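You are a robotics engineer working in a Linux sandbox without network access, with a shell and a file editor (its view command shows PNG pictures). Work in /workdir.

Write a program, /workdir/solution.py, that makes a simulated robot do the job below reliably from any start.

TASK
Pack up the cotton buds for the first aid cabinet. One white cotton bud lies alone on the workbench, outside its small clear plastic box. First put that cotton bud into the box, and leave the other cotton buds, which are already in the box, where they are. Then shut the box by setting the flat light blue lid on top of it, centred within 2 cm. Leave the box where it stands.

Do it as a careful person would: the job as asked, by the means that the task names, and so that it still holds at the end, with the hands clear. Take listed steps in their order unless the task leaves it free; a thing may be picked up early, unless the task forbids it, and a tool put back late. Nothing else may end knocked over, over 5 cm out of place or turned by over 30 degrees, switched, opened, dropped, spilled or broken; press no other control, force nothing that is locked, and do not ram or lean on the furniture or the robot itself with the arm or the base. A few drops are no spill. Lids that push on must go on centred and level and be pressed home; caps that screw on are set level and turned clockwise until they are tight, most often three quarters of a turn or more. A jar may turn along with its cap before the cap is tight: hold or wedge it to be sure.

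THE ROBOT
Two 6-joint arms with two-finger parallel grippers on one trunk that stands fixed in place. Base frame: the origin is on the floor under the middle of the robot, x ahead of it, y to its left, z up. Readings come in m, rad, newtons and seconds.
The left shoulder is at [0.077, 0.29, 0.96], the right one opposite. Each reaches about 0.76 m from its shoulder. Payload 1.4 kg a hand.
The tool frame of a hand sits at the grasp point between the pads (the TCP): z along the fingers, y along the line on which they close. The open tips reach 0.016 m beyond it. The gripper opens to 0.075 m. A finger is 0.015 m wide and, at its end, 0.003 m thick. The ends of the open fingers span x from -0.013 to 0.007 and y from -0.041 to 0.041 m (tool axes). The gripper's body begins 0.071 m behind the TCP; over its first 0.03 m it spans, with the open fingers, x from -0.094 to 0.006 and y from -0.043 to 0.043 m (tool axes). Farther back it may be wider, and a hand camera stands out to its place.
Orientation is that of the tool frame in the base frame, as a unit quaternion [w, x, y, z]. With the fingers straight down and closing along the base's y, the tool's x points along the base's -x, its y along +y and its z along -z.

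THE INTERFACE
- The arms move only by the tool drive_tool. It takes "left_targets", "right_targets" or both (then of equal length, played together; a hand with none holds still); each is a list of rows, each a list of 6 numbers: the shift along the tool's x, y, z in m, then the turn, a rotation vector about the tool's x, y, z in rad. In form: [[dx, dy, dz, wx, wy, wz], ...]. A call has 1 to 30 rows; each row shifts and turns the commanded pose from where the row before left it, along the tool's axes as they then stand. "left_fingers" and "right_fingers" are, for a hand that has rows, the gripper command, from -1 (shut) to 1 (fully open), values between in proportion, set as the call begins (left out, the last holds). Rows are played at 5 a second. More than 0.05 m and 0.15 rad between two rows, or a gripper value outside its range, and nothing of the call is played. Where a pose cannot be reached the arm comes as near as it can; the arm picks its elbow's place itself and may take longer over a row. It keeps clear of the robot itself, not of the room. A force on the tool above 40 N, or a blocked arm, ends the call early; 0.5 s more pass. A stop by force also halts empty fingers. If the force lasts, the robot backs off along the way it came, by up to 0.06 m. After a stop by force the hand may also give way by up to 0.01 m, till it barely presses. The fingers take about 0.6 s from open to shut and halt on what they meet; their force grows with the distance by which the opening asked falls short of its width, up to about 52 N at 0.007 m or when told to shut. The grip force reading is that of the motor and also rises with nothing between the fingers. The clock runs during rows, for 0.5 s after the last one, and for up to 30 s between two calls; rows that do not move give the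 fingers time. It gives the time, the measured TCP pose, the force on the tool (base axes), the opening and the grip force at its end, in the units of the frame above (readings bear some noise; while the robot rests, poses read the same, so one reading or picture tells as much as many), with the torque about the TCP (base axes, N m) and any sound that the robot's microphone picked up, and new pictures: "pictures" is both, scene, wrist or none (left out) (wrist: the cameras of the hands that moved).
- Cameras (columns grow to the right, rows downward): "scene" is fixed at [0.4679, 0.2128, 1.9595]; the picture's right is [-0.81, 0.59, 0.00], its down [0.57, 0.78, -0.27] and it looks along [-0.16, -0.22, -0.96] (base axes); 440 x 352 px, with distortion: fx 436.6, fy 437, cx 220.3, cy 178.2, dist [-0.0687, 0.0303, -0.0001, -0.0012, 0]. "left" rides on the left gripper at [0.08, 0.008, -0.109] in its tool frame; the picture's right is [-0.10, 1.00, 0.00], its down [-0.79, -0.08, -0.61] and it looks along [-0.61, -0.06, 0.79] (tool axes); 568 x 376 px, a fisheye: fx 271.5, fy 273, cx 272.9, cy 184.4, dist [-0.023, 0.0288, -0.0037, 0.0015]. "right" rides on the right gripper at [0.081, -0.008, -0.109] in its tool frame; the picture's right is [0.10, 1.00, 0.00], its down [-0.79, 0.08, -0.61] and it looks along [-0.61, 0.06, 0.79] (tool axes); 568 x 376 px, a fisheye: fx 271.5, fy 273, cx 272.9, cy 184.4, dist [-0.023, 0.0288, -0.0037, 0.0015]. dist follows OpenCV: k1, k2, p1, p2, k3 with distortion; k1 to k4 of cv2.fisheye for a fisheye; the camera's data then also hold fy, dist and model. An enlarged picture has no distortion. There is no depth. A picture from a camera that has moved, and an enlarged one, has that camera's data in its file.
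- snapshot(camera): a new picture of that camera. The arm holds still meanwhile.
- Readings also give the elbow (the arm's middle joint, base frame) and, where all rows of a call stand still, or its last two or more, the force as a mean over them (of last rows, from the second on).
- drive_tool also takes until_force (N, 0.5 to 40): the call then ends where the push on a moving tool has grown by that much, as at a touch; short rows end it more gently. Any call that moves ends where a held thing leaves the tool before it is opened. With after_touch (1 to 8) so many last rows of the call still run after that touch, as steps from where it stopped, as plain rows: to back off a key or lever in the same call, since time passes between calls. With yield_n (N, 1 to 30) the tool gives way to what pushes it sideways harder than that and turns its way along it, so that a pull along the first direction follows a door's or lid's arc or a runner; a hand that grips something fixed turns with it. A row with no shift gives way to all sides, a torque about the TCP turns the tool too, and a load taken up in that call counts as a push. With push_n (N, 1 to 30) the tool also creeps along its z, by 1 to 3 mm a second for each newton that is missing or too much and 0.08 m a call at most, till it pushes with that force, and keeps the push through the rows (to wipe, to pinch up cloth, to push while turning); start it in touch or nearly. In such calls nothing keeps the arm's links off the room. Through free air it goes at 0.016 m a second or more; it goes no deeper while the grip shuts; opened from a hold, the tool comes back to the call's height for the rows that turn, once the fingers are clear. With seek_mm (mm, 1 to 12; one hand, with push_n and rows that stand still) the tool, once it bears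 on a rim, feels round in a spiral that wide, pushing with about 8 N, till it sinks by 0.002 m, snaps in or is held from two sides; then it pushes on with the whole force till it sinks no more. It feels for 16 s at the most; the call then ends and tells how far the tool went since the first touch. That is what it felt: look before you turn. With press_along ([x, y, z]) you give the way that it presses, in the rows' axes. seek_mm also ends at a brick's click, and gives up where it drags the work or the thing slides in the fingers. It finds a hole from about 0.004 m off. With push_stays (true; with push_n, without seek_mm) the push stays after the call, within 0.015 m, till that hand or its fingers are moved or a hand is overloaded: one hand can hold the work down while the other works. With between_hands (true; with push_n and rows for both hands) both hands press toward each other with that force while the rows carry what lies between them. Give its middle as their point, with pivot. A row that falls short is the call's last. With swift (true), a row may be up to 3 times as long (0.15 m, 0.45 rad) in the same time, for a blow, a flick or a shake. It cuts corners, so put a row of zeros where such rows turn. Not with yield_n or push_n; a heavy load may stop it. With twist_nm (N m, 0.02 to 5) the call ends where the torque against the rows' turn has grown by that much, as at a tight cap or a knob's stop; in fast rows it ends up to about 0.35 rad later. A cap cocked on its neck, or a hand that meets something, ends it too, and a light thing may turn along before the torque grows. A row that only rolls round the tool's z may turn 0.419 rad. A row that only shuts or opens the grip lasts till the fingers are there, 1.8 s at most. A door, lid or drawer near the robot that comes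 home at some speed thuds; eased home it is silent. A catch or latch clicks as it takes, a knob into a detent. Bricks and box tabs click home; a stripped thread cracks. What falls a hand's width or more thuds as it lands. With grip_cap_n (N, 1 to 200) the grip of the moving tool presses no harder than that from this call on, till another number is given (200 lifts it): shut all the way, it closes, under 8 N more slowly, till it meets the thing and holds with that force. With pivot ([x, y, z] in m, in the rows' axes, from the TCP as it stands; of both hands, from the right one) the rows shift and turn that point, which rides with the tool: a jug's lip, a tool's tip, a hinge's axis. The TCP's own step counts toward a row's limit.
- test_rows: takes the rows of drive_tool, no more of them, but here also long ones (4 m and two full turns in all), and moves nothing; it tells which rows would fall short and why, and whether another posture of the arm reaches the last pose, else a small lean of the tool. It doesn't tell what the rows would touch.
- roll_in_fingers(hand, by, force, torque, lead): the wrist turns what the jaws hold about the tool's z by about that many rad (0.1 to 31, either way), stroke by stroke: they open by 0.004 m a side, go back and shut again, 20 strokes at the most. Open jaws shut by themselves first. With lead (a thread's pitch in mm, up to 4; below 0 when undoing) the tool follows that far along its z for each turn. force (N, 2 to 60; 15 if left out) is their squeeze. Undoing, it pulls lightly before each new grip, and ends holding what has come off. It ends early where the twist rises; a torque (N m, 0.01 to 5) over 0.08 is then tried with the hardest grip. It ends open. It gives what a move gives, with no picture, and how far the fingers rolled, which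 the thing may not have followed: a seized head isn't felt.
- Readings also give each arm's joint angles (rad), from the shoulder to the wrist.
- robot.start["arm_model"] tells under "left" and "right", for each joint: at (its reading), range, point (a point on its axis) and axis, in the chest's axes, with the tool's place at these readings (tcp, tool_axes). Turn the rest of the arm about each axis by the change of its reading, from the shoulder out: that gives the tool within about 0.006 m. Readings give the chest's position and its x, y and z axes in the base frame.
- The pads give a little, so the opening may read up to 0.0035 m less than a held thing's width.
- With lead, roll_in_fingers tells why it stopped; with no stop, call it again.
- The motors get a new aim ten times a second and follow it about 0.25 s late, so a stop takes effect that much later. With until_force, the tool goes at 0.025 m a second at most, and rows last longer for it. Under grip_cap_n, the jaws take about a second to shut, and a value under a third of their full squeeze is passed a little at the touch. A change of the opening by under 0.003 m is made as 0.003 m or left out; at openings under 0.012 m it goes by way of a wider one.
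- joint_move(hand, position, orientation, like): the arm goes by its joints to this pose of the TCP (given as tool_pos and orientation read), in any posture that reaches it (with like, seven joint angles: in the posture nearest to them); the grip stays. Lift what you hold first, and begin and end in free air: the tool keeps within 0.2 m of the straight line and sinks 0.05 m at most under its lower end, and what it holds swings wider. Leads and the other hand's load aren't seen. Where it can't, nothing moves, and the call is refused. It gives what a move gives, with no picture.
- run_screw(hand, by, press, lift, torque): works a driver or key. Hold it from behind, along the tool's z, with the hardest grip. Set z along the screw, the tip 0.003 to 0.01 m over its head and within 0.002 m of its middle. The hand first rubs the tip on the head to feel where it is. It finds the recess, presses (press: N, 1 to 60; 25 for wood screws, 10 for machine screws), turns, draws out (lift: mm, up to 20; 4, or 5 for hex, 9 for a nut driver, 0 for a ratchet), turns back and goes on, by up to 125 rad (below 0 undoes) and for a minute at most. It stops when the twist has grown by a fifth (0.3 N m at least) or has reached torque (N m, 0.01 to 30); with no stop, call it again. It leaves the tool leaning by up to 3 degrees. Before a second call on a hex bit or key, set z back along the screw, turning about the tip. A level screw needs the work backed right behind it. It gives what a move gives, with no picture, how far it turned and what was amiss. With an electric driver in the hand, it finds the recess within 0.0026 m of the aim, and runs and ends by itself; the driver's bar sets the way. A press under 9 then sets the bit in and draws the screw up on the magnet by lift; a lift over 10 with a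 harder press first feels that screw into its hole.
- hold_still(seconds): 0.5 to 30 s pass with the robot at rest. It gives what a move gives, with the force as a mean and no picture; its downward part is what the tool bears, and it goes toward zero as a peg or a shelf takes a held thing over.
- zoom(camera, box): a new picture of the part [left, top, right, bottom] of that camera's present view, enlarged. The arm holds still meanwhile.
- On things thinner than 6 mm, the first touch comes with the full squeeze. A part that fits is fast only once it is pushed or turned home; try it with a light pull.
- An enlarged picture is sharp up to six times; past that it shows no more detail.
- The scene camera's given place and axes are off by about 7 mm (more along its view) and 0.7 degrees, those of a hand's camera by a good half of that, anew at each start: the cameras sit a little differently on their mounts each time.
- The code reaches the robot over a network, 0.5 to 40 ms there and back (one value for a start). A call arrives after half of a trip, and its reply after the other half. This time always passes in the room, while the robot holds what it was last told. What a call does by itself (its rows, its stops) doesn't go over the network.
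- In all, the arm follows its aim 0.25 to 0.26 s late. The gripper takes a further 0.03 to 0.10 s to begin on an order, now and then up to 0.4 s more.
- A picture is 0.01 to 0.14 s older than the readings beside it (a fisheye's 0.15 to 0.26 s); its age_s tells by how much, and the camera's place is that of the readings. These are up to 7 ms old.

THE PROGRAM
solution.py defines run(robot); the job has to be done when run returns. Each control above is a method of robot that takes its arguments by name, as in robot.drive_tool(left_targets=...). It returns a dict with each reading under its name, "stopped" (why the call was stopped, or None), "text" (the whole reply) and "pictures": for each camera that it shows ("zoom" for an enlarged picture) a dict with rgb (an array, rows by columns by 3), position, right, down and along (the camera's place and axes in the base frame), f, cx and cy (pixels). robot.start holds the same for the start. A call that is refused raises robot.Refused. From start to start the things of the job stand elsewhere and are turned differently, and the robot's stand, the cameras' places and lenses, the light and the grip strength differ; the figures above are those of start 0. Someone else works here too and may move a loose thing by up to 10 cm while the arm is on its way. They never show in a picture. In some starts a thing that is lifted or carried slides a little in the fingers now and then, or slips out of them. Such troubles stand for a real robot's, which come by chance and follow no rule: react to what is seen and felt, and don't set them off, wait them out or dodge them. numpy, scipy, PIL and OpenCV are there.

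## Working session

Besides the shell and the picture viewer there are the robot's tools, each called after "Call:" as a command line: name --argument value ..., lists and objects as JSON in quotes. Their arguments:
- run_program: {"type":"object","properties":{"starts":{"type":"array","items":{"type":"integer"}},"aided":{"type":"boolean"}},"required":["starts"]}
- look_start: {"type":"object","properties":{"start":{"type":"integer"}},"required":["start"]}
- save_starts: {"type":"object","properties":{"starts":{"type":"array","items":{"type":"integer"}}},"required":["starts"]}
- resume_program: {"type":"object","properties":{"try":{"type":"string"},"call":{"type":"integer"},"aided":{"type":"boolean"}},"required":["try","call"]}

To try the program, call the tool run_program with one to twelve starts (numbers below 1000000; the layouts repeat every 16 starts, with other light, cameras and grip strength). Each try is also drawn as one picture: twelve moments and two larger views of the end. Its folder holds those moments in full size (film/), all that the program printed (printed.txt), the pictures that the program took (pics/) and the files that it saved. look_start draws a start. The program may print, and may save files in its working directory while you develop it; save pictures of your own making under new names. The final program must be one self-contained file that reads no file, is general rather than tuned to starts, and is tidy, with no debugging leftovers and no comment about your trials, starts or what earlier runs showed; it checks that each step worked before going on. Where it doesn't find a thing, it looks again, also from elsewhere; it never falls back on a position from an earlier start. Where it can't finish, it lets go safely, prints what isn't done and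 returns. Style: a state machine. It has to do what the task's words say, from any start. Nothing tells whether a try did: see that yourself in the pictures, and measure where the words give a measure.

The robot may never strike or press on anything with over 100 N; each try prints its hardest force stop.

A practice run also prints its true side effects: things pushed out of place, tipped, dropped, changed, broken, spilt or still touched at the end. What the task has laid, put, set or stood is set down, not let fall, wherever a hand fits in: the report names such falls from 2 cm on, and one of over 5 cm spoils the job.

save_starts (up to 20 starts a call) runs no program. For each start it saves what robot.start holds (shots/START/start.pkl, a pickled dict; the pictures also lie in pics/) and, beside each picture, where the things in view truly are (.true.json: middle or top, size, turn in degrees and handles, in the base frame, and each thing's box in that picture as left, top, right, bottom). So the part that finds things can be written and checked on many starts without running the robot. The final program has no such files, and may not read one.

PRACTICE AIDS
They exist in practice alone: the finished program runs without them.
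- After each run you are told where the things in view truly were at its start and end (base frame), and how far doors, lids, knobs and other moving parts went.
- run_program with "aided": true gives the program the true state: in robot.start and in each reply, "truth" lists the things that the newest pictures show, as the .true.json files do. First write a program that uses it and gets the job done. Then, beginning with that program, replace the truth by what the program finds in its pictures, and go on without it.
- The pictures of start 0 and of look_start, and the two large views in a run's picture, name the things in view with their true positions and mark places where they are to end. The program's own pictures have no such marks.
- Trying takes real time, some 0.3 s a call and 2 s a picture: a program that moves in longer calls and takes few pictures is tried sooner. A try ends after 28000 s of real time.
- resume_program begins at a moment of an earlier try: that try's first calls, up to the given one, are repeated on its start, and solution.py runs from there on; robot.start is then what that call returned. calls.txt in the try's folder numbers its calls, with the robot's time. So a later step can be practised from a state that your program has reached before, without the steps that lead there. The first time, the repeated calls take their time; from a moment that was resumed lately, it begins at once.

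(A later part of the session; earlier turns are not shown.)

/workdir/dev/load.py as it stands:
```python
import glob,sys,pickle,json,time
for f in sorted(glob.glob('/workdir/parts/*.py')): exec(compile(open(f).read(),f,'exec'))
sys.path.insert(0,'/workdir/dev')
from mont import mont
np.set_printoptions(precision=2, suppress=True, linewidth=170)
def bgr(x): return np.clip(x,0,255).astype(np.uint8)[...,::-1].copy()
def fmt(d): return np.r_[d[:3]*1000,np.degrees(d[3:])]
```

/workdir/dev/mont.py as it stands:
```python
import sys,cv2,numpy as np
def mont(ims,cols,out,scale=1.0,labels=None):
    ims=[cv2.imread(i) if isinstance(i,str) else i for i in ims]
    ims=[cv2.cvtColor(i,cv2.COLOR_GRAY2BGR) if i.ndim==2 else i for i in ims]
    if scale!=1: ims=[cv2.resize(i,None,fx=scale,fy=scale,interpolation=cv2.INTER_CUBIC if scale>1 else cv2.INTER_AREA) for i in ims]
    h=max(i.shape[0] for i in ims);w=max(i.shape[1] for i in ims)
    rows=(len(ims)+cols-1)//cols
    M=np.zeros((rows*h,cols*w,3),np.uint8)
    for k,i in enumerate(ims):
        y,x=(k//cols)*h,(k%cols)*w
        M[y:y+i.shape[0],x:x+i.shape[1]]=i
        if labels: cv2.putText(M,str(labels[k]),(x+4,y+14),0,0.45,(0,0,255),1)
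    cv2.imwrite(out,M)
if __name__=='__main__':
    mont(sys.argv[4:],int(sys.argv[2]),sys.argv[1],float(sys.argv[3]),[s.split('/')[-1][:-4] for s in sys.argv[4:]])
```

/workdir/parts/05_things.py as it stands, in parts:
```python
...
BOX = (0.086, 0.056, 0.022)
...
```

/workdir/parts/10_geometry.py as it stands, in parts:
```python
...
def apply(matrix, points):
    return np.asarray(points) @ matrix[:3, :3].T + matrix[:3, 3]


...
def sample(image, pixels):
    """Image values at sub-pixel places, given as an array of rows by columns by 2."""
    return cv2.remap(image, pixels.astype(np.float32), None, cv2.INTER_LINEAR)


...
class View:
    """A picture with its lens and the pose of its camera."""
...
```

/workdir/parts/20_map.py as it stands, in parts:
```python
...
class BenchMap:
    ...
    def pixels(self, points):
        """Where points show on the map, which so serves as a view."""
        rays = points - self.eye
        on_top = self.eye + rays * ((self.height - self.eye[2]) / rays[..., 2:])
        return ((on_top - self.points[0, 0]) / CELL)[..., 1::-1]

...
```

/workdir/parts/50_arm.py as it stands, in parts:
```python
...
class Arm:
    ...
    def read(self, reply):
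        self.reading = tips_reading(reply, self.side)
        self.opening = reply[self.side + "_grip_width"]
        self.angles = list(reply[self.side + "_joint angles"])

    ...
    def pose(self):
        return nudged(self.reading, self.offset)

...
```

```bash
cd /workdir; sed -n '21,200p' runs/009_start0/out.txt | cut -c1-190
```

```text
[32 29s]   way [  0. 100.   0.   0.   0.   0.]
[35 34s]   look 0.79 off [-11.09  -3.88 -12.37   1.42  -0.39  -2.89] d [-0.72 -0.35 -2.5   0.22 -0.39  0.03] z 42.9 w 0.0014
[35 34s]   white 0.91 5915 [-0.8   0.13 -0.13]
[36 36s]   glide [ -3.08   0.59 -14.91   0.44   0.81  -0.32] err [ 0.07 -0.35 -1.09  0.11  0.28  0.09]
[38 37s]   look 0.82 off [-12.81  -4.77 -12.97   1.24  -0.5   -3.15] d [-1.72 -0.88 -0.6  -0.18 -0.11 -0.25] z 26.1 w 0.0014
[39 39s]   glide [  2.15   1.63 -16.81   0.07  -0.18   0.17] err [-2.18 -0.37  1.81  0.15 -0.07 -0.11]
[40 40s]   glide [ 2.18  0.37 -1.81 -0.15  0.07  0.11] err [ 1.73 -1.72  2.41 -0.43 -0.46 -0.11]
[41 41s]   glide [-1.73  1.72 -2.41  0.43  0.46  0.11] err [-0.06  1.48  2.01  0.32  0.19  0.33]
[42 43s]   glide [ 0.06 -1.48 -2.01 -0.32 -0.19 -0.33] err [ 0.61  0.23  2.51  0.15 -0.03  0.04]
[43 44s]   glide [-0.61 -0.23 -2.51 -0.15  0.03 -0.04] err [ 0.12 -0.31  2.81 -0.   -0.06 -0.12]
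[45 45s]   look 0.82 off [-12.74  -4.83 -12.82   1.37  -0.51  -3.01] d [ 0.06 -0.07  0.15  0.13 -0.01  0.14] z 12.3 w 0.0014
[45 45s]   white 0.97 960 [ 0.22 -0.05  0.26]
[46 47s] == survey
[47 49s]   way [0. 0. 0. 0. 0. 0.]
[51 54s]   lid [454.92 -13.28 778.39   0.     0.    -0.55] d [-0.08 -2.28 -7.53  0.    0.   -0.55] [1. 1. 1. 1.]
[60 54s]   h 0.7709204911762692 lid [454.92 -13.28 778.39   0.     0.    -0.55] box [ 413.07 -129.4   770.92    0.      0.     89.91] row 45.7 boxed [22.8, 1.8, -4.7, -10.8, -16.8, -22.8, 12
[60 54s] == decide
[60 54s] == pick_lid
[60 54s]   grip left yaw -1 -> -90 lean 35 slide 0 cpu 0.2
[60 54s]   way [0. 0. 0. 0. 0. 0.]
[63 61s]   look 0.74 off [-14.3   -2.35 -10.94   1.9    0.9   -3.  ] d [-1.56  2.48  1.89  0.53  1.41  0.01] z 87.7 w 0.0751
[63 61s]   lid [454.63 -13.28 778.26   0.02  -0.07  -0.72] d [-0.29 -0.   -0.13  0.02 -0.07 -0.17] [1. 1. 1. 1.]
[66 64s]   look 0.73 off [-15.35  -4.52 -11.8    2.01   0.75  -3.31] d [-1.05 -2.17 -0.86  0.1  -0.15 -0.31] z 31.5 w 0.0751
[66 64s]   lid [455.07 -13.27 778.06   0.05  -0.13  -0.63] d [ 0.44  0.01 -0.2   0.03 -0.06  0.08] [1. 1. 1. 1.]
[67 66s]   glide [  1.77   4.72 -17.91   0.19   0.1    0.1 ] err [-0.86 -0.28  1.51 -0.05 -0.14 -0.18]
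[68 68s]   glide [  0.86   0.28 -14.51   0.05   0.14   0.18] err [-2.03  0.07  1.7   0.15  0.1   0.  ]
[71 71s]   look 0.79 off [-14.38  -2.93 -11.83   2.06   0.91  -3.07] d [ 0.98  1.58 -0.03  0.05  0.16  0.24] z 4.6 w 0.0592
[71 71s]   lid [455.08 -13.92 778.22  -0.04  -0.17  -0.71] d [-0.95 -0.33  0.19 -0.15 -0.19 -0.32] [0.8  1.   0.73 1.  ]
[71 71s]   lid-goal [-115.54   41.83  -16.2     0.1    -0.16   89.38]
[72 74s]   glide [ 0.    0.   35.38  0.    0.    0.  ] err [-0.47  0.37 -3.19  0.26  0.25 -0.04]
[74 75s]   look 0.77 off [-14.73  -3.02 -11.99   2.01   0.87  -3.02] d [-0.35 -0.08 -0.16 -0.05 -0.04  0.04] z 36.7 w 0.0592
[74 75s]   lid [454.05 -13.48 810.5    0.3   -0.04  -0.58] d [-0.32  0.07  0.15  0.12 -0.08  0.13] [0.67 0.87 0.7  1.  ]
[74 75s]   lid-goal [-115.99   40.79   16.08    0.27    0.2    89.52]
[74 75s] == carry_lid
[74 75s]   way [ 0. 50.  0.  0.  0.  0.]
[75 79s] == set_lid
[77 80s]   look 0.74 off [-11.51  -4.11 -12.85   1.46  -1.05  -2.49] d [ 3.22 -1.1  -0.86 -0.54 -1.92  0.53] z 43.5 w 0.0592
[77 80s]   lid [ 418.8  -128.86  816.99    1.18   -2.24  -88.69] d [-0.17 -0.56 -0.18  0.14  0.1   0.01] [0.43 0.   0.37 1.  ]
[77 80s]   lid-goal [-0.55  5.73 22.57  2.19 -0.68  1.39]
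[77 80s]   white 0.76 3308 [1.27 0.07 0.33]
[78 84s]   glide [-3.46  2.85 -4.67 -4.52  9.76 -1.21] err [ 1.02 -0.27 -2.57  0.06 -0.11  0.26]
[79 85s]   glide [-1.02  0.27  2.57 -0.06  0.11 -0.26] err [ 0.32  0.51 -1.15 -0.05  0.19 -0.09]
[81 86s]   look 0.62 off [-12.97  -5.86 -13.58   1.02  -1.24  -2.69] d [-1.46 -1.75 -0.73 -0.44 -0.19 -0.2 ] z 36.9 w 0.0592
[81 86s]   lid [ 414.57 -126.76  810.33  -10.66    1.59  -89.88] d [-0.01  0.25 -0.07 -0.19  0.13 -0.01] [0.5  0.43 0.73 1.  ]
[81 86s]   lid-goal [-1.36  1.58 15.91 -7.81 -5.76 -0.35]
[82 88s]   glide [ 1.26  0.99  1.94  0.69 -0.15  0.31] err [ 0.79 -0.08  2.92 -0.23  0.02  0.05]
[83 89s]   glide [-0.79  0.08 -2.92  0.23 -0.02 -0.05] err [-0.31 -0.18 -0.81  0.13  0.01  0.03]
[85 90s]   look 0.64 off [-12.4   -5.27 -13.55   1.11  -0.98  -2.64] d [0.57 0.59 0.02 0.09 0.26 0.05] z 37.8 w 0.0592
[85 90s]   lid [ 416.21 -124.91  811.29   -9.97    2.37  -89.52] d [ 0.03  0.29  0.07  0.04 -0.03 -0.08] [0.63 0.5  0.83 1.  ]
[85 90s]   lid-goal [-3.21  3.23 16.87 -7.87 -4.83  0.03]
[86 92s]   glide [-0.39 -0.9  -6.49 -0.27 -0.23 -0.  ] err [ 0.29 -0.39 -0.3  -0.07 -0.1   0.05]
[88 92s]   look 0.63 off [-11.67  -5.2  -13.51   0.99  -1.2   -2.46] d [ 0.73  0.07  0.05 -0.12 -0.22  0.18] z 31.1 w 0.0592
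[88 92s]   lid [ 416.9  -126.26  804.82   -7.13    4.11  -89.55] d [-0.   -0.16  0.19  3.38 -0.14 -0.33] [1.   0.27 0.9  1.  ]
[88 92s]   lid-goal [-1.85  3.92 10.4  -7.17 -1.91  0.08]
[89 94s]   glide [-3.7  -2.29 -0.93 -3.18  0.46  0.11] err [ 0.67  1.33  0.81 -0.04 -0.13  0.06]
[91 95s]   look 0.61 off [-11.63  -5.45 -13.42   1.12  -1.27  -2.44] d [ 0.04 -0.25  0.09  0.13 -0.07  0.02] z 30.9 w 0.0592
[91 95s]   lid [ 413.96 -127.21  804.49   -9.97    1.77  -89.49] d [ 0.04  0.02 -0.   -0.2   0.06  0.  ] [1.   0.43 0.97 1.  ]
[91 95s]   lid-goal [-0.91  0.98 10.06 -7.49 -5.21  0.07]
[92 98s]   glide [-1.91 -1.97 -9.69  5.24 -7.47 -0.07] err [ 0.22  0.21  2.35 -0.56  0.12 -0.1 ]
[94 98s]   look 0.72 off [-11.79  -5.15 -13.24   1.29  -1.04  -2.61] d [-0.16  0.29  0.18  0.17  0.23 -0.18] z 24.6 w 0.0592
[94 98s]   lid [ 411.99 -128.78  798.54   -1.19   -0.88  -89.98] d [-0.13  0.73  0.21 -0.93 -0.    0.01] [0.93 0.17 0.63 1.  ]
[94 98s]   lid-goal [ 0.65 -1.    4.12 -0.2  -1.32 -0.22]
[95 100s]   glide [ 1.02  0.72 15.38  1.32 -0.19  0.22] err [-0.86  1.27 -2.37  0.14  0.34  0.08]
[95 100s] == set_lid
[97 101s]   look 0.71 off [-12.71  -5.14 -13.38   1.4   -0.77  -2.83] d [-0.93  0.01 -0.13  0.1   0.27 -0.22] z 37.7 w 0.0592
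[97 101s]   lid [ 411.44 -128.59  811.42   -0.11    0.97  -90.  ] d [ 0.2  -1.74 -0.27  0.29  0.08 -0.1 ] [0.43 0.03 0.37 1.  ]
[97 101s]   lid-goal [ 0.46 -1.55 17.   -0.69  0.54 -0.24]
[97 101s]   white 0.72 3137 [ 2.51  4.73 -0.57]
[98 104s]   glide [-0.09  5.58  0.92 -5.61  6.97 -0.26] err [-2.37  2.32 -5.65  0.39  0.5  -0.01]
[99 106s]   glide [ 2.37 -2.32  5.65 -0.39 -0.5   0.01] err [ 0.87  1.22 -0.24  0.02 -0.    0.04]
[100 107s]   glide [-0.87 -1.22  0.24 -0.02  0.   -0.04] err [ 0.72 -1.46  1.18 -0.33 -0.23 -0.12]
[101 108s]   glide [-0.72  1.46 -1.18  0.33  0.23  0.12] err [-2.33  2.65 -2.77  0.55  0.4   0.19]
[102 110s]   glide [ 2.33 -2.65  2.77 -0.55 -0.4  -0.19] err [ 0.52 -0.02 -0.73 -0.13 -0.15  0.1 ]
[104 110s]   look 0.59 off [-12.32  -5.8  -13.51   1.04  -1.24  -2.55] d [ 0.4  -0.66 -0.14 -0.36 -0.47  0.28] z 37.8 w 0.0592
[104 110s]   lid [ 412.32 -122.71  811.32  -10.12    0.74  -89.57] d [-0.15  0.78 -0.19 -0.36 -0.09  0.27] [0.57 0.27 0.83 1.  ]
[104 110s]   lid-goal [-2.94  4.05 16.9  -6.9  -5.99  0.56]
[105 112s]   glide [-0.68  0.02  0.94  0.86  0.71 -0.65] err [ 1.01 -0.15  3.92 -0.25 -0.22  0.33]
[106 114s]   glide [-1.01  0.15 -3.92  0.25  0.22 -0.33] err [ 0.34 -0.18  1.21  0.   -0.03  0.16]
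[108 114s]   look 0.56 off [-11.88  -5.45 -13.56   1.14  -1.24  -2.46] d [ 0.44  0.36 -0.05  0.1  -0.    0.08] z 39.9 w 0.0592
[108 114s]   lid [ 412.52 -122.33  813.37   -9.83    1.98  -89.77] d [-0.06  0.23  0.02 -0.01 -0.08  0.11] [0.53 0.2  0.8  1.  ]
[108 114s]   lid-goal [-3.33  4.25 18.95 -7.51 -5.02  0.36]
[109 116s]   glide [-0.84 -0.41 -8.58 -0.09  0.11 -0.36] err [-0.25  0.01 -1.4   0.05  0.11  0.02]
[111 117s]   look 0.68 off [-11.86  -5.33 -13.79   1.06  -1.33  -2.42] d [ 0.02  0.12 -0.23 -0.07 -0.09  0.04] z 29.7 w 0.0592
[111 117s]   lid [ 411.59 -122.67  803.32  -10.07    2.19  -90.3 ] d [ 0.13  0.04  0.07  0.07  0.11 -0.25] [1.   0.53 0.93 1.  ]
[111 117s]   lid-goal [-2.98  3.33  8.9  -7.78 -5.04 -0.18]
[112 119s]   glide [-3.71 -3.85  0.47 -0.04 -0.13  0.19] err [ 1.05  0.8  -2.76 -0.1   0.04  0.02]
[114 120s]   look 0.69 off [-11.85  -5.63 -13.88   0.99  -1.34  -2.33] d [ 0.01 -0.3  -0.09 -0.07 -0.01  0.09] z 27.8 w 0.0592
[114 120s]   lid [ 408.13 -126.73  801.39   -9.97    2.06  -90.24] d [ 0.01  0.04  0.06  0.13 -0.06 -0.05] [1.   0.5  0.93 1.  ]
[114 120s]   lid-goal [ 1.1  -0.12  6.97 -7.64 -5.05 -0.12]
[115 123s]   glide [-1.41 -0.54 -6.6   5.01 -7.67  0.12] err [ 0.12  1.36  1.14 -0.04  0.01 -0.16]
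[117 123s]   look 0.74 off [-12.34  -5.73 -13.3    1.32  -1.12  -2.55] d [-0.5  -0.11  0.58  0.32  0.22 -0.22] z 22.7 w 0.0592
[117 123s]   lid [ 405.52 -127.12  796.3    -0.02    0.45  -90.7 ] d [ 0.03 -0.54 -0.15 -0.01  0.07  0.01] [0.97 0.1  0.77 0.97]
[117 123s]   lid-goal [ 1.5  -2.72  1.88 -0.3   0.28 -0.36]
[121 128s]   look 0.67 off [-11.78  -4.83 -13.89   1.43  -0.98  -2.58] d [ 0.56  0.9  -0.59  0.11  0.14 -0.03] z 40.5 w 0.0751
[121 128s]   lid [ 405.62 -126.64  794.05   -0.06   -0.09  -90.74] d [ 0.1   0.48 -2.25 -0.37 -0.31 -0.04] [0.5  0.67 0.63 1.  ]
[121 128s] == survey
[122 130s]   way [0. 0. 0. 0. 0. 0.]
[126 135s]   lid [ 405.82 -125.97  795.38   -0.      0.     89.06] d [-0.18  2.03  9.46 -0.    0.   -0.94] [1. 1. 1. 1.]
[126 135s]   lid [ 405.73 -126.46  793.67    0.21    0.81   89.01] d [-0.09 -0.49 -1.71 -0.38  0.66 -0.05] [1. 1. 1. 1.]
[134 135s]   h 0.7709204911762692 lid [ 405.73 -126.46  793.67    0.21    0.81   89.01] box None row 0.0 boxed [] loose []
[134 135s] == decide
[134 135s] == report
```

View /workdir/runs/009_start0/film.png

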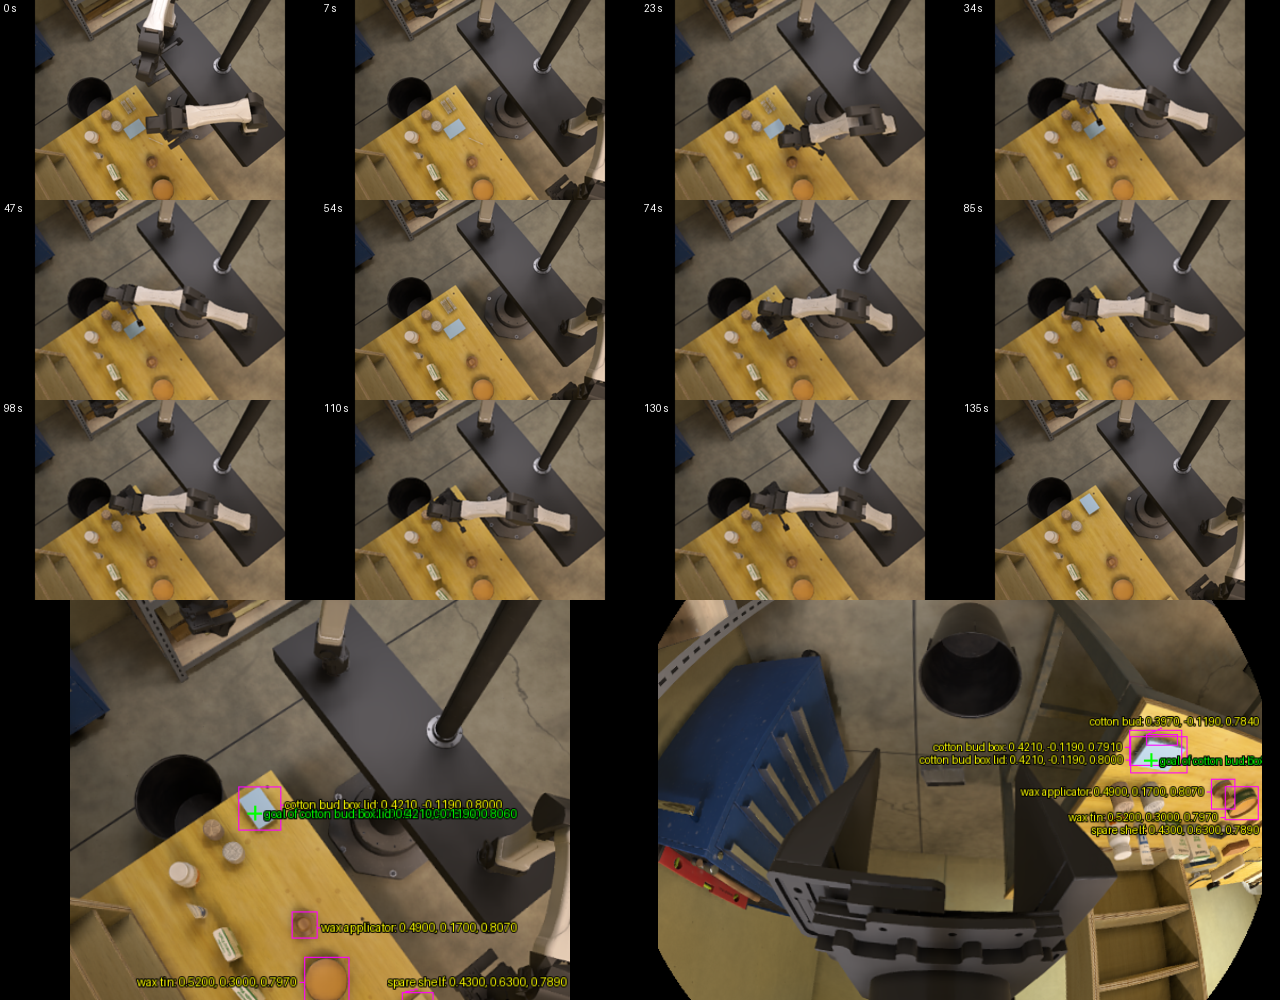

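```bash
cd /workdir; cat > dev/t17.py <<'EOF'
exec(open('dev/load.py').read())
L=pickle.load(open('runs/009_start0/log.pkl','rb'));i=0
for n,k,r in L[1:]:
    if n=='note':continue
    i+=1
    if 35<=i<=47 and n=='drive_tool': print(i,r['left_wrist_force'],r['left_moment'],r['left_tool_pos'])
K=pickle.load(open('dev/box.pkl','rb'))
def mk(d):
    v=View.__new__(View);v.__dict__=d;return v
W,H=380,150;out=np.full((H*10,W*4,3),255,np.uint8);row=0
for s,(box,a,b,c) in K.items():
    for v in (mk(a),mk(c)):
        eye=apply(np.linalg.inv(box),v.pose[:3,3])
        for j,(ax,sg) in enumerate(((0,1),(0,-1),(1,1),(1,-1))):
            d=np.arange(-.008,.008,.0001);t=np.linspace(-1,1,60)*(BOX[1-ax]/2-.004)
            Pn=np.zeros((60,len(d),3));Pn[...,ax]=sg*(BOX[ax]/2+d);Pn[...,1-ax]=t[:,None];Pn[...,2]=BOX[2]
            im=np.log(sample(v.rgb,v.pixels(apply(box,Pn)))+8);p=np.median(im-np.median(im,axis=1,keepdims=True),axis=0)
            foot=(sg*eye[ax]-BOX[ax]/2)*BOX[2]/eye[2]
            X=lambda d:(j*W+(d+.008)/.016*W)
            for x,col in((0,(0,0,0)),(-.0015,(180,180,180)),(foot,(255,0,255))):
                if abs(x)<.008:cv2.line(out,(int(X(x)),row*H),(int(X(x)),row*H+H),col)
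            for ch,col in((0,(0,0,255)),(2,(255,0,0))):
                cv2.polylines(out,[np.int32(np.c_[X(d),row*H+np.clip(H/2-(p[:,ch]-p[-40,ch])*500,0,H)])],False,col)
        row+=1
cv2.imwrite('v1.png',out)
EOF
python dev/t17.py; P=runs/009_start0/pics; ls $P | grep png | tr '\n' ' '
```

```text
36 [-4.1, 2.9, -2.5] [-0.05, -0.02, -0.04] [0.4229, -0.1269, 0.8263]
37 [-2.9, 3.3, -1.3] [-0.03, 0.02, 0.05] [0.4224, -0.1273, 0.8261]
39 [-6.5, 6.1, -1.6] [-0.06, -0.07, -0.03] [0.4223, -0.1261, 0.8111]
40 [-3.7, 4.0, 0.4] [0.0, -0.08, -0.01] [0.4261, -0.1273, 0.8117]
41 [1.9, -2.7, -0.3] [0.03, 0.07, 0.04] [0.4245, -0.1243, 0.8113]
42 [0.0, -0.7, -0.4] [0.03, 0.06, 0.03] [0.4251, -0.1255, 0.8118]
43 [-4.6, 4.2, -0.6] [-0.04, -0.03, 0.01] [0.4246, -0.126, 0.8121]
44 [-3.3, 4.1, 0.0] [-0.05, -0.01, 0.01] [0.4245, -0.1262, 0.8121]
46 [1.5, -2.1, 0.6] [0.06, -0.02, 0.0] [0.4248, -0.1264, 0.8116]
47 [5.8, -6.2, 0.7] [-0.02, -0.07, 0.05] [0.4244, -0.1036, 0.8816]
000_left.png 000_right.png 000_scene.png 006_scene.png 007_zoom.png 008_zoom.png 009_zoom.png 010_zoom.png 011_zoom.png 012_zoom.png 013_zoom.png 014_zoom.png 015_zoom.png 016_zoom.png 020_left.png 021_zoom.png 023_left.png 027_left.png 032_left.png 037_left.png 041_left.png 044_left.png 052_left.png 059_scene.png 060_zoom.png 061_zoom.png 062_zoom.png 063_zoom.png 064_zoom.png 065_zoom.png 066_zoom.png 067_zoom.png 068_zoom.png 069_zoom.png 073_left.png 076_left.png 082_left.png 086_left.png 090_left.png 095_left.png 099_left.png 103_left.png 106_left.png 110_left.png 113_left.png 122_left.png 126_left.png 130_left.png 133_left.png 137_left.png 141_left.png 146_scene.png 147_zoom.png 148_zoom.png 149_zoom.png 150_zoom.png 151_zoom.png 152_zoom.png 153_zoom.png 154_zoom.png 155_zoom.png 
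```

View /workdir/v1.png

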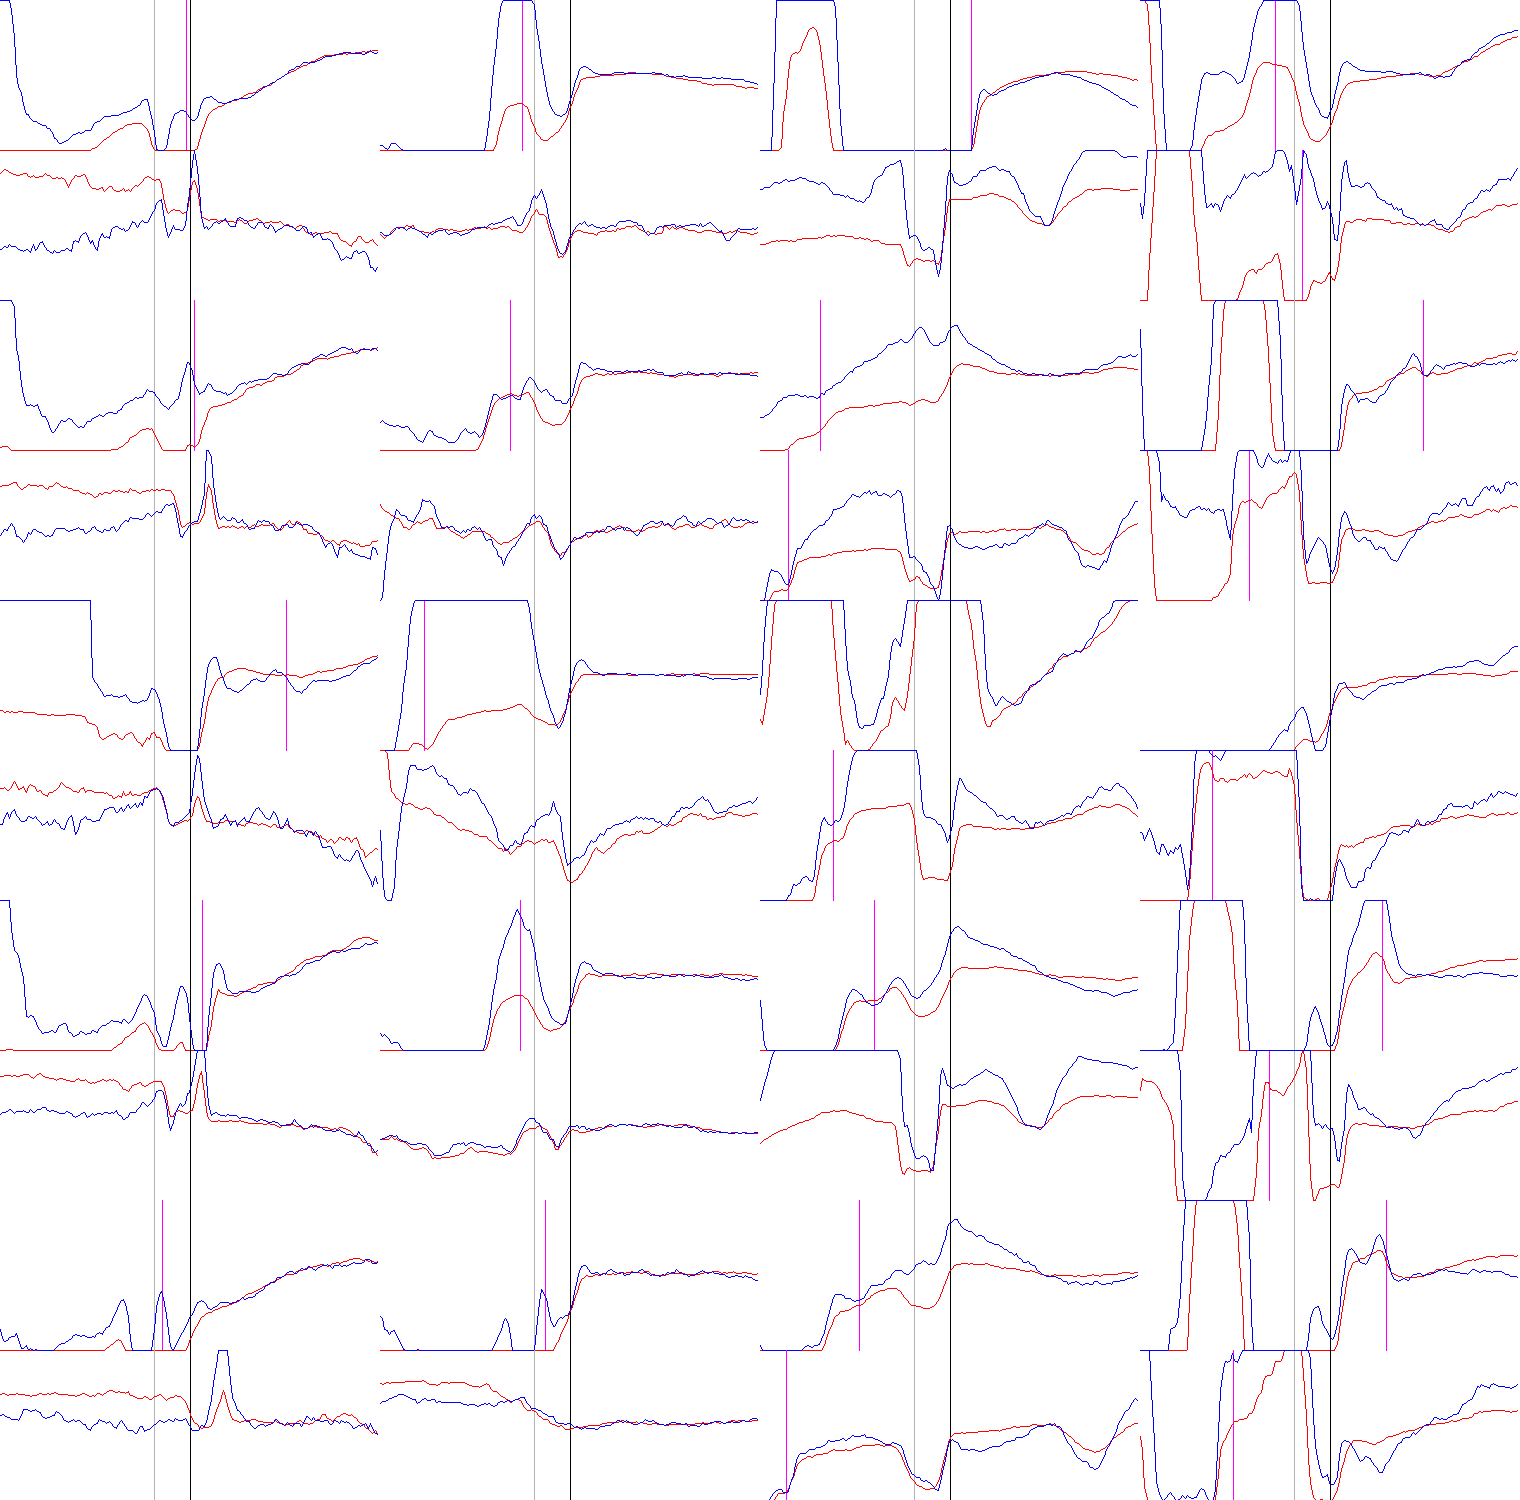

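```bash
cd /workdir; wc -l parts/*; cat dev/build.sh; cat dev/tail_dev.py; cat dev/load.py; cat parts/00_head* parts/05_things* parts/10_geometry*
```

```text
    8 parts/00_head.py
   11 parts/05_things.py
  146 parts/10_geometry.py
  150 parts/20_map.py
  214 parts/30_find.py
   55 parts/40_clutter.py
   66 parts/45_survey.py
  212 parts/50_arm.py
   66 parts/60_plan.py
  325 parts/70_job.py
 1253 total
#!/bin/bash
# usage: build.sh tail.py   -> solution.py = parts + tail + logging
cd /workdir
python - "$@" <<'PY'
import glob,sys
s='\n\n'.join(open(f).read().strip('\n')+'\n' for f in sorted(glob.glob('parts/*.py')))
for f in sys.argv[1:]: s+='\n\n'+open(f).read()
open('solution.py','w').write(s)
PY

# ---- development logging only
import pickle as _pickle, traceback as _tb, time as _time
np.set_printoptions(precision=2,suppress=True,linewidth=200)
_out=None;_log=[];_now=[0,0]
def _fmt(d): return np.round(np.r_[d[:3]*1000,np.degrees(d[3:])],2)
def _p(T): return None if T is None else _fmt(np.r_[T[:3,3],turn_vector(T[:3,:3])])
def _say(*a): print('[%d %.0fs]'%tuple(_now),*a,file=_out,flush=True)
def _note(tag,data): _log.append(("note",{"tag":tag},data))
class _Logged:
    def __init__(s, robot):
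        s._r = robot; s.start = robot.start; s.Refused = robot.Refused; _log.append(("start", {}, robot.start))
    def __getattr__(s, name):
        def call(**kw):
            _now[0]+=1
            r = getattr(s._r, name)(**kw); _log.append((name, kw, r)); _now[1]=r.get('time',_now[1])
            if r.get('stopped') or 'out of reach' in r['text']: _say('STOPPED',r['stopped'])
            for k in r:
                if 'sound' in k or 'heard' in k: _say('SOUND',r[k])
            return r
        return call
def _wrap(cls,name,after=None,before=None):
    f=getattr(cls,name) if cls else globals()[name]
    def g(*a,**k):
        b=before(*a,**k) if before else None
        r=f(*a,**k)
        if after: after(r,b,*a,**k)
        return r
    g.__name__=name
    setattr(cls,name,g) if cls else globals().__setitem__(name,g)
for _n in 'survey look_around decide pick_bud lay_bud pick_lid carry_lid set_lid recover give_up report'.split():
    if hasattr(Job,_n): _wrap(Job,_n,before=lambda s,_n=_n:_say('==',_n))
_wrap(Job,'decide',before=lambda s:_say('  h',s.seen.height,'lid',_p(s.seen.lid),'box',_p(s.seen.box),'row %.1f'%(s.seen.row*1e3),'boxed',[round(float(apply(np.linalg.inv(s.seen.box),b[:3,3])[1])*1e3,1) for b in s.seen.boxed],'loose',[_p(b) for b in s.seen.loose]))
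_wrap(Arm,'look',lambda r,b,s,bench,**k:(_say('  look %.2f'%bench.last[0],'off',_fmt(s.offset),'d',_fmt(s.offset-b),'z %.1f'%((s.pose[2,3]-bench.height)*1e3),'w',s.opening),_note('view',(r.pose,r.gains,s.pose))),lambda s,*a,**k:s.offset.copy())
_wrap(Arm,'find_tips',lambda r,b,s:_say('  tips',r,_fmt(difference(s.mount,s.nominal)) if r else ''))
_wrap(Arm,'glide',lambda r,b,s,goal,**k:(_say('  glide',_fmt(difference(goal,b[0])),'err',_fmt(difference(s.pose,goal))),_note('glide',(s.side,b[1],s.aim(goal),s.reading,b[2],k))),lambda s,*a,**k:(s.pose,s.reading,s.leads.copy()))
_wrap(None,'choose_grip',lambda r,b,*a:_say('  grip',r[0].side,'yaw %.0f -> %.0f'%(np.degrees(yaw_of(r[1])),np.degrees(yaw_of(r[2]))),'lean %.0f slide %.0f'%(np.degrees(np.arcsin(-r[3][2,0])),r[3][0,3]*1e3),'cpu %.1f'%(_time.process_time()-b)),lambda *a:_time.process_time())
_wrap(None,'choose_way',lambda r,b,arm,c,goal,load=None:_say('  way',_fmt(difference(r[0],nudged(arm.pose,difference(goal,arm.pose)/2)))))
_wrap(None,'fit_white',lambda r,b,v,f,p,sh,al,ac:ac and _say('  white %.2f'%r[1],len(p),_fmt(np.r_[(np.linalg.inv(f)@r[0])[:3,3],0,0,yaw_of(np.linalg.inv(f)@r[0])])[[0,1,5]]))
_wrap(None,'fit_lid',lambda r,b,v,l,*a:_say('  lid',_p(r[0]),'d',_fmt(difference(r[0],l)),r[1]))
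_wrap(Job,'check_lid',lambda r,b,s,v:_say('  lid-goal',_p(np.linalg.inv(s.goal)@s.arm.pose@s.held)))
_wrap(Trouble,'__init__',before=lambda s,*a:_say('TROUBLE',*a))
_run = run
def run(robot):
    global _out
    _out=open('out.txt','w')
    try: _run(_Logged(robot))
    finally: _pickle.dump(_log, open("log.pkl", "wb"))
import glob,sys,pickle,json,time
for f in sorted(glob.glob('/workdir/parts/*.py')): exec(compile(open(f).read(),f,'exec'))
sys.path.insert(0,'/workdir/dev')
from mont import mont
np.set_printoptions(precision=2, suppress=True, linewidth=170)
def bgr(x): return np.clip(x,0,255).astype(np.uint8)[...,::-1].copy()
def fmt(d): return np.r_[d[:3]*1000,np.degrees(d[3:])]
import copy
import itertools

import cv2
import numpy as np
from scipy import ndimage, optimize
from scipy.spatial.transform import Rotation

# The things of the job: length, width, height (m).
BUD = (0.074, 0.0046, 0.0046)
BOX = (0.086, 0.056, 0.022)
LID = (0.090, 0.060, 0.0075)
BOX_FLOOR = 0.002
BOX_WALL = 0.0015
LID_SKIRT = 0.006

# Tints in plain light: log(red / green), log(green / blue).
WOOD_TINT = (0.23, 0.78)
LID_TINT = (-0.10, -0.02)
# ---------------------------------------------------------------- geometry

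SQUARE = np.array([[1, 1, 0], [-1, 1, 0], [-1, -1, 0], [1, -1, 0]]) / 2


def pose(rotation=np.eye(3), position=(0, 0, 0)):
    matrix = np.eye(4)
    matrix[:3, :3] = rotation
    matrix[:3, 3] = position
    return matrix


def turn(vector):
    return Rotation.from_rotvec(vector).as_matrix()


def turn_vector(rotation):
    return Rotation.from_matrix(rotation).as_rotvec()


def flat_pose(x, y, z, yaw):
    return pose(turn([0, 0, yaw]), (x, y, z))


def yaw_of(matrix):
    return np.arctan2(matrix[1, 0], matrix[0, 0])


def tilt_of(matrix):
    return np.arccos(np.clip(matrix[2, 2], -1, 1))


def apply(matrix, points):
    return np.asarray(points) @ matrix[:3, :3].T + matrix[:3, 3]


def nudged(matrix, step):
    """The pose shifted by step[:3] and turned about its own origin by step[3:]."""
    return pose(turn(step[3:]) @ matrix[:3, :3], matrix[:3, 3] + step[:3])


def difference(goal, matrix):
    """The step that nudges matrix to goal."""
    return np.r_[goal[:3, 3] - matrix[:3, 3], turn_vector(goal[:3, :3] @ matrix[:3, :3].T)]


def raised(matrix, height):
    return pose(matrix[:3, :3], matrix[:3, 3] + [0, 0, height])


def hand_rotation(heading, lean):
    """Fingers down and leaning towards heading, closing on a level line across it."""
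    return turn([0, 0, heading]) @ turn([0, -lean, 0]) @ np.diag([-1.0, 1.0, -1.0])


def level_grid(middle, reach, cell):
    """Points on the level of middle, as far as reach to each side; rows run along x."""
    xs, ys = (np.arange(-far, far + cell / 2, cell) for far in np.broadcast_to(reach, 2))
    return np.stack(np.broadcast_arrays(xs[:, None], ys[None, :], 0.0), axis=-1) + middle


def unit(vectors):
    return vectors / np.linalg.norm(vectors, axis=-1, keepdims=True)


def blur(image, sigma):
    return cv2.GaussianBlur(np.asarray(image, np.float32), (0, 0), sigma)


def disc(radius):
    return cv2.getStructuringElement(cv2.MORPH_ELLIPSE, (2 * radius + 1, 2 * radius + 1))


def sample(image, pixels):
    """Image values at sub-pixel places, given as an array of rows by columns by 2."""
    return cv2.remap(image, pixels.astype(np.float32), None, cv2.INTER_LINEAR)


def chroma(rgb):
    light = np.log(np.asarray(rgb, np.float32) + 8)
    return np.stack([light[..., 0] - light[..., 1], light[..., 1] - light[..., 2]], axis=-1)


def white_balance(rgb):
    """Gains that give the commonest warm colour, the bench top's, the tint of wood in plain light."""
    rgb = blur(rgb, 1.0)
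    tint = chroma(rgb)
    warm = (tint[..., 1] > 0.4) & (tint[..., 0] > 0) & (rgb[..., 1] > 45)
    if warm.sum() < 200:
        return np.ones(3, np.float32)
    cast = np.median(tint[warm], axis=0) - WOOD_TINT
    return np.exp([-cast[0], 0, cast[1]]).astype(np.float32)


class View:
    """A picture with its lens and the pose of its camera."""

    def __init__(self, picture, gains=None):
        self.gains = white_balance(picture["rgb"]) if gains is None else gains
        self.rgb = (np.asarray(picture["rgb"], np.float32) + 8) * self.gains - 8
        self.size = np.array(self.rgb.shape[1::-1])
        axes = np.stack([picture["right"], picture["down"], picture["along"]], axis=1)
        self.pose = pose(Rotation.from_matrix(axes).as_matrix(), picture["position"])
        self.focal = np.array([picture["f"], picture.get("fy", picture["f"])])
        self.centre = np.array([picture["cx"], picture["cy"]]) - 0.5
        self.fisheye = picture.get("model") == "fisheye"
        self.dist = np.array(picture.get("dist", np.zeros(5)), float)

    def pixels(self, points):
        x, y, z = np.moveaxis((np.asarray(points) - self.pose[:3, 3]) @ self.pose[:3, :3], -1, 0)
        k = self.dist
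        if self.fisheye:
            radius = np.hypot(x, y) + 1e-12
            angle = np.arctan2(radius, z)
            a2 = angle * angle
            gain = angle * (1 + a2 * (k[0] + a2 * (k[1] + a2 * (k[2] + a2 * k[3])))) / radius
            u, v = x * gain, y * gain
        else:
            x, y = x / np.maximum(z, 1e-3), y / np.maximum(z, 1e-3)
            r2 = x * x + y * y
            gain = 1 + r2 * (k[0] + r2 * (k[1] + r2 * k[4]))
            u = x * gain + 2 * k[2] * x * y + k[3] * (r2 + 2 * x * x)
            v = y * gain + 2 * k[3] * x * y + k[2] * (r2 + 2 * y * y)
        return np.stack([u, v], axis=-1) * self.focal + self.centre

    def rays(self, pixels):
        pixels = np.asarray(pixels, float)
        lens = np.array([[self.focal[0], 0, self.centre[0]], [0, self.focal[1], self.centre[1]], [0, 0, 1]])
        undistort = cv2.fisheye.undistortPoints if self.fisheye else cv2.undistortPoints
        flat = undistort(pixels.reshape(-1, 1, 2), lens, self.dist).reshape(pixels.shape)
        return unit(np.concatenate([flat, np.ones_like(flat[..., :1])], axis=-1)) @ self.pose[:3, :3].T

    def on_level(self, pixels, height):
        rays = self.rays(pixels)
        return self.pose[:3, 3] + rays * ((height - self.pose[2, 3]) / rays[..., 2:])

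    def inside(self, pixels, margin=2):
        return np.all((pixels >= margin) & (pixels <= self.size - 1 - margin), axis=-1)


def frame_around(view, points, margin):
    """The box of a picture that holds these points."""
    pixels = view.pixels(points)
    low = np.clip(pixels.min(axis=0) - margin, 0, view.size - 20)
    high = np.clip(pixels.max(axis=0) + margin, low + 20, view.size)
    return [int(value) for value in (*low, *high)]
```

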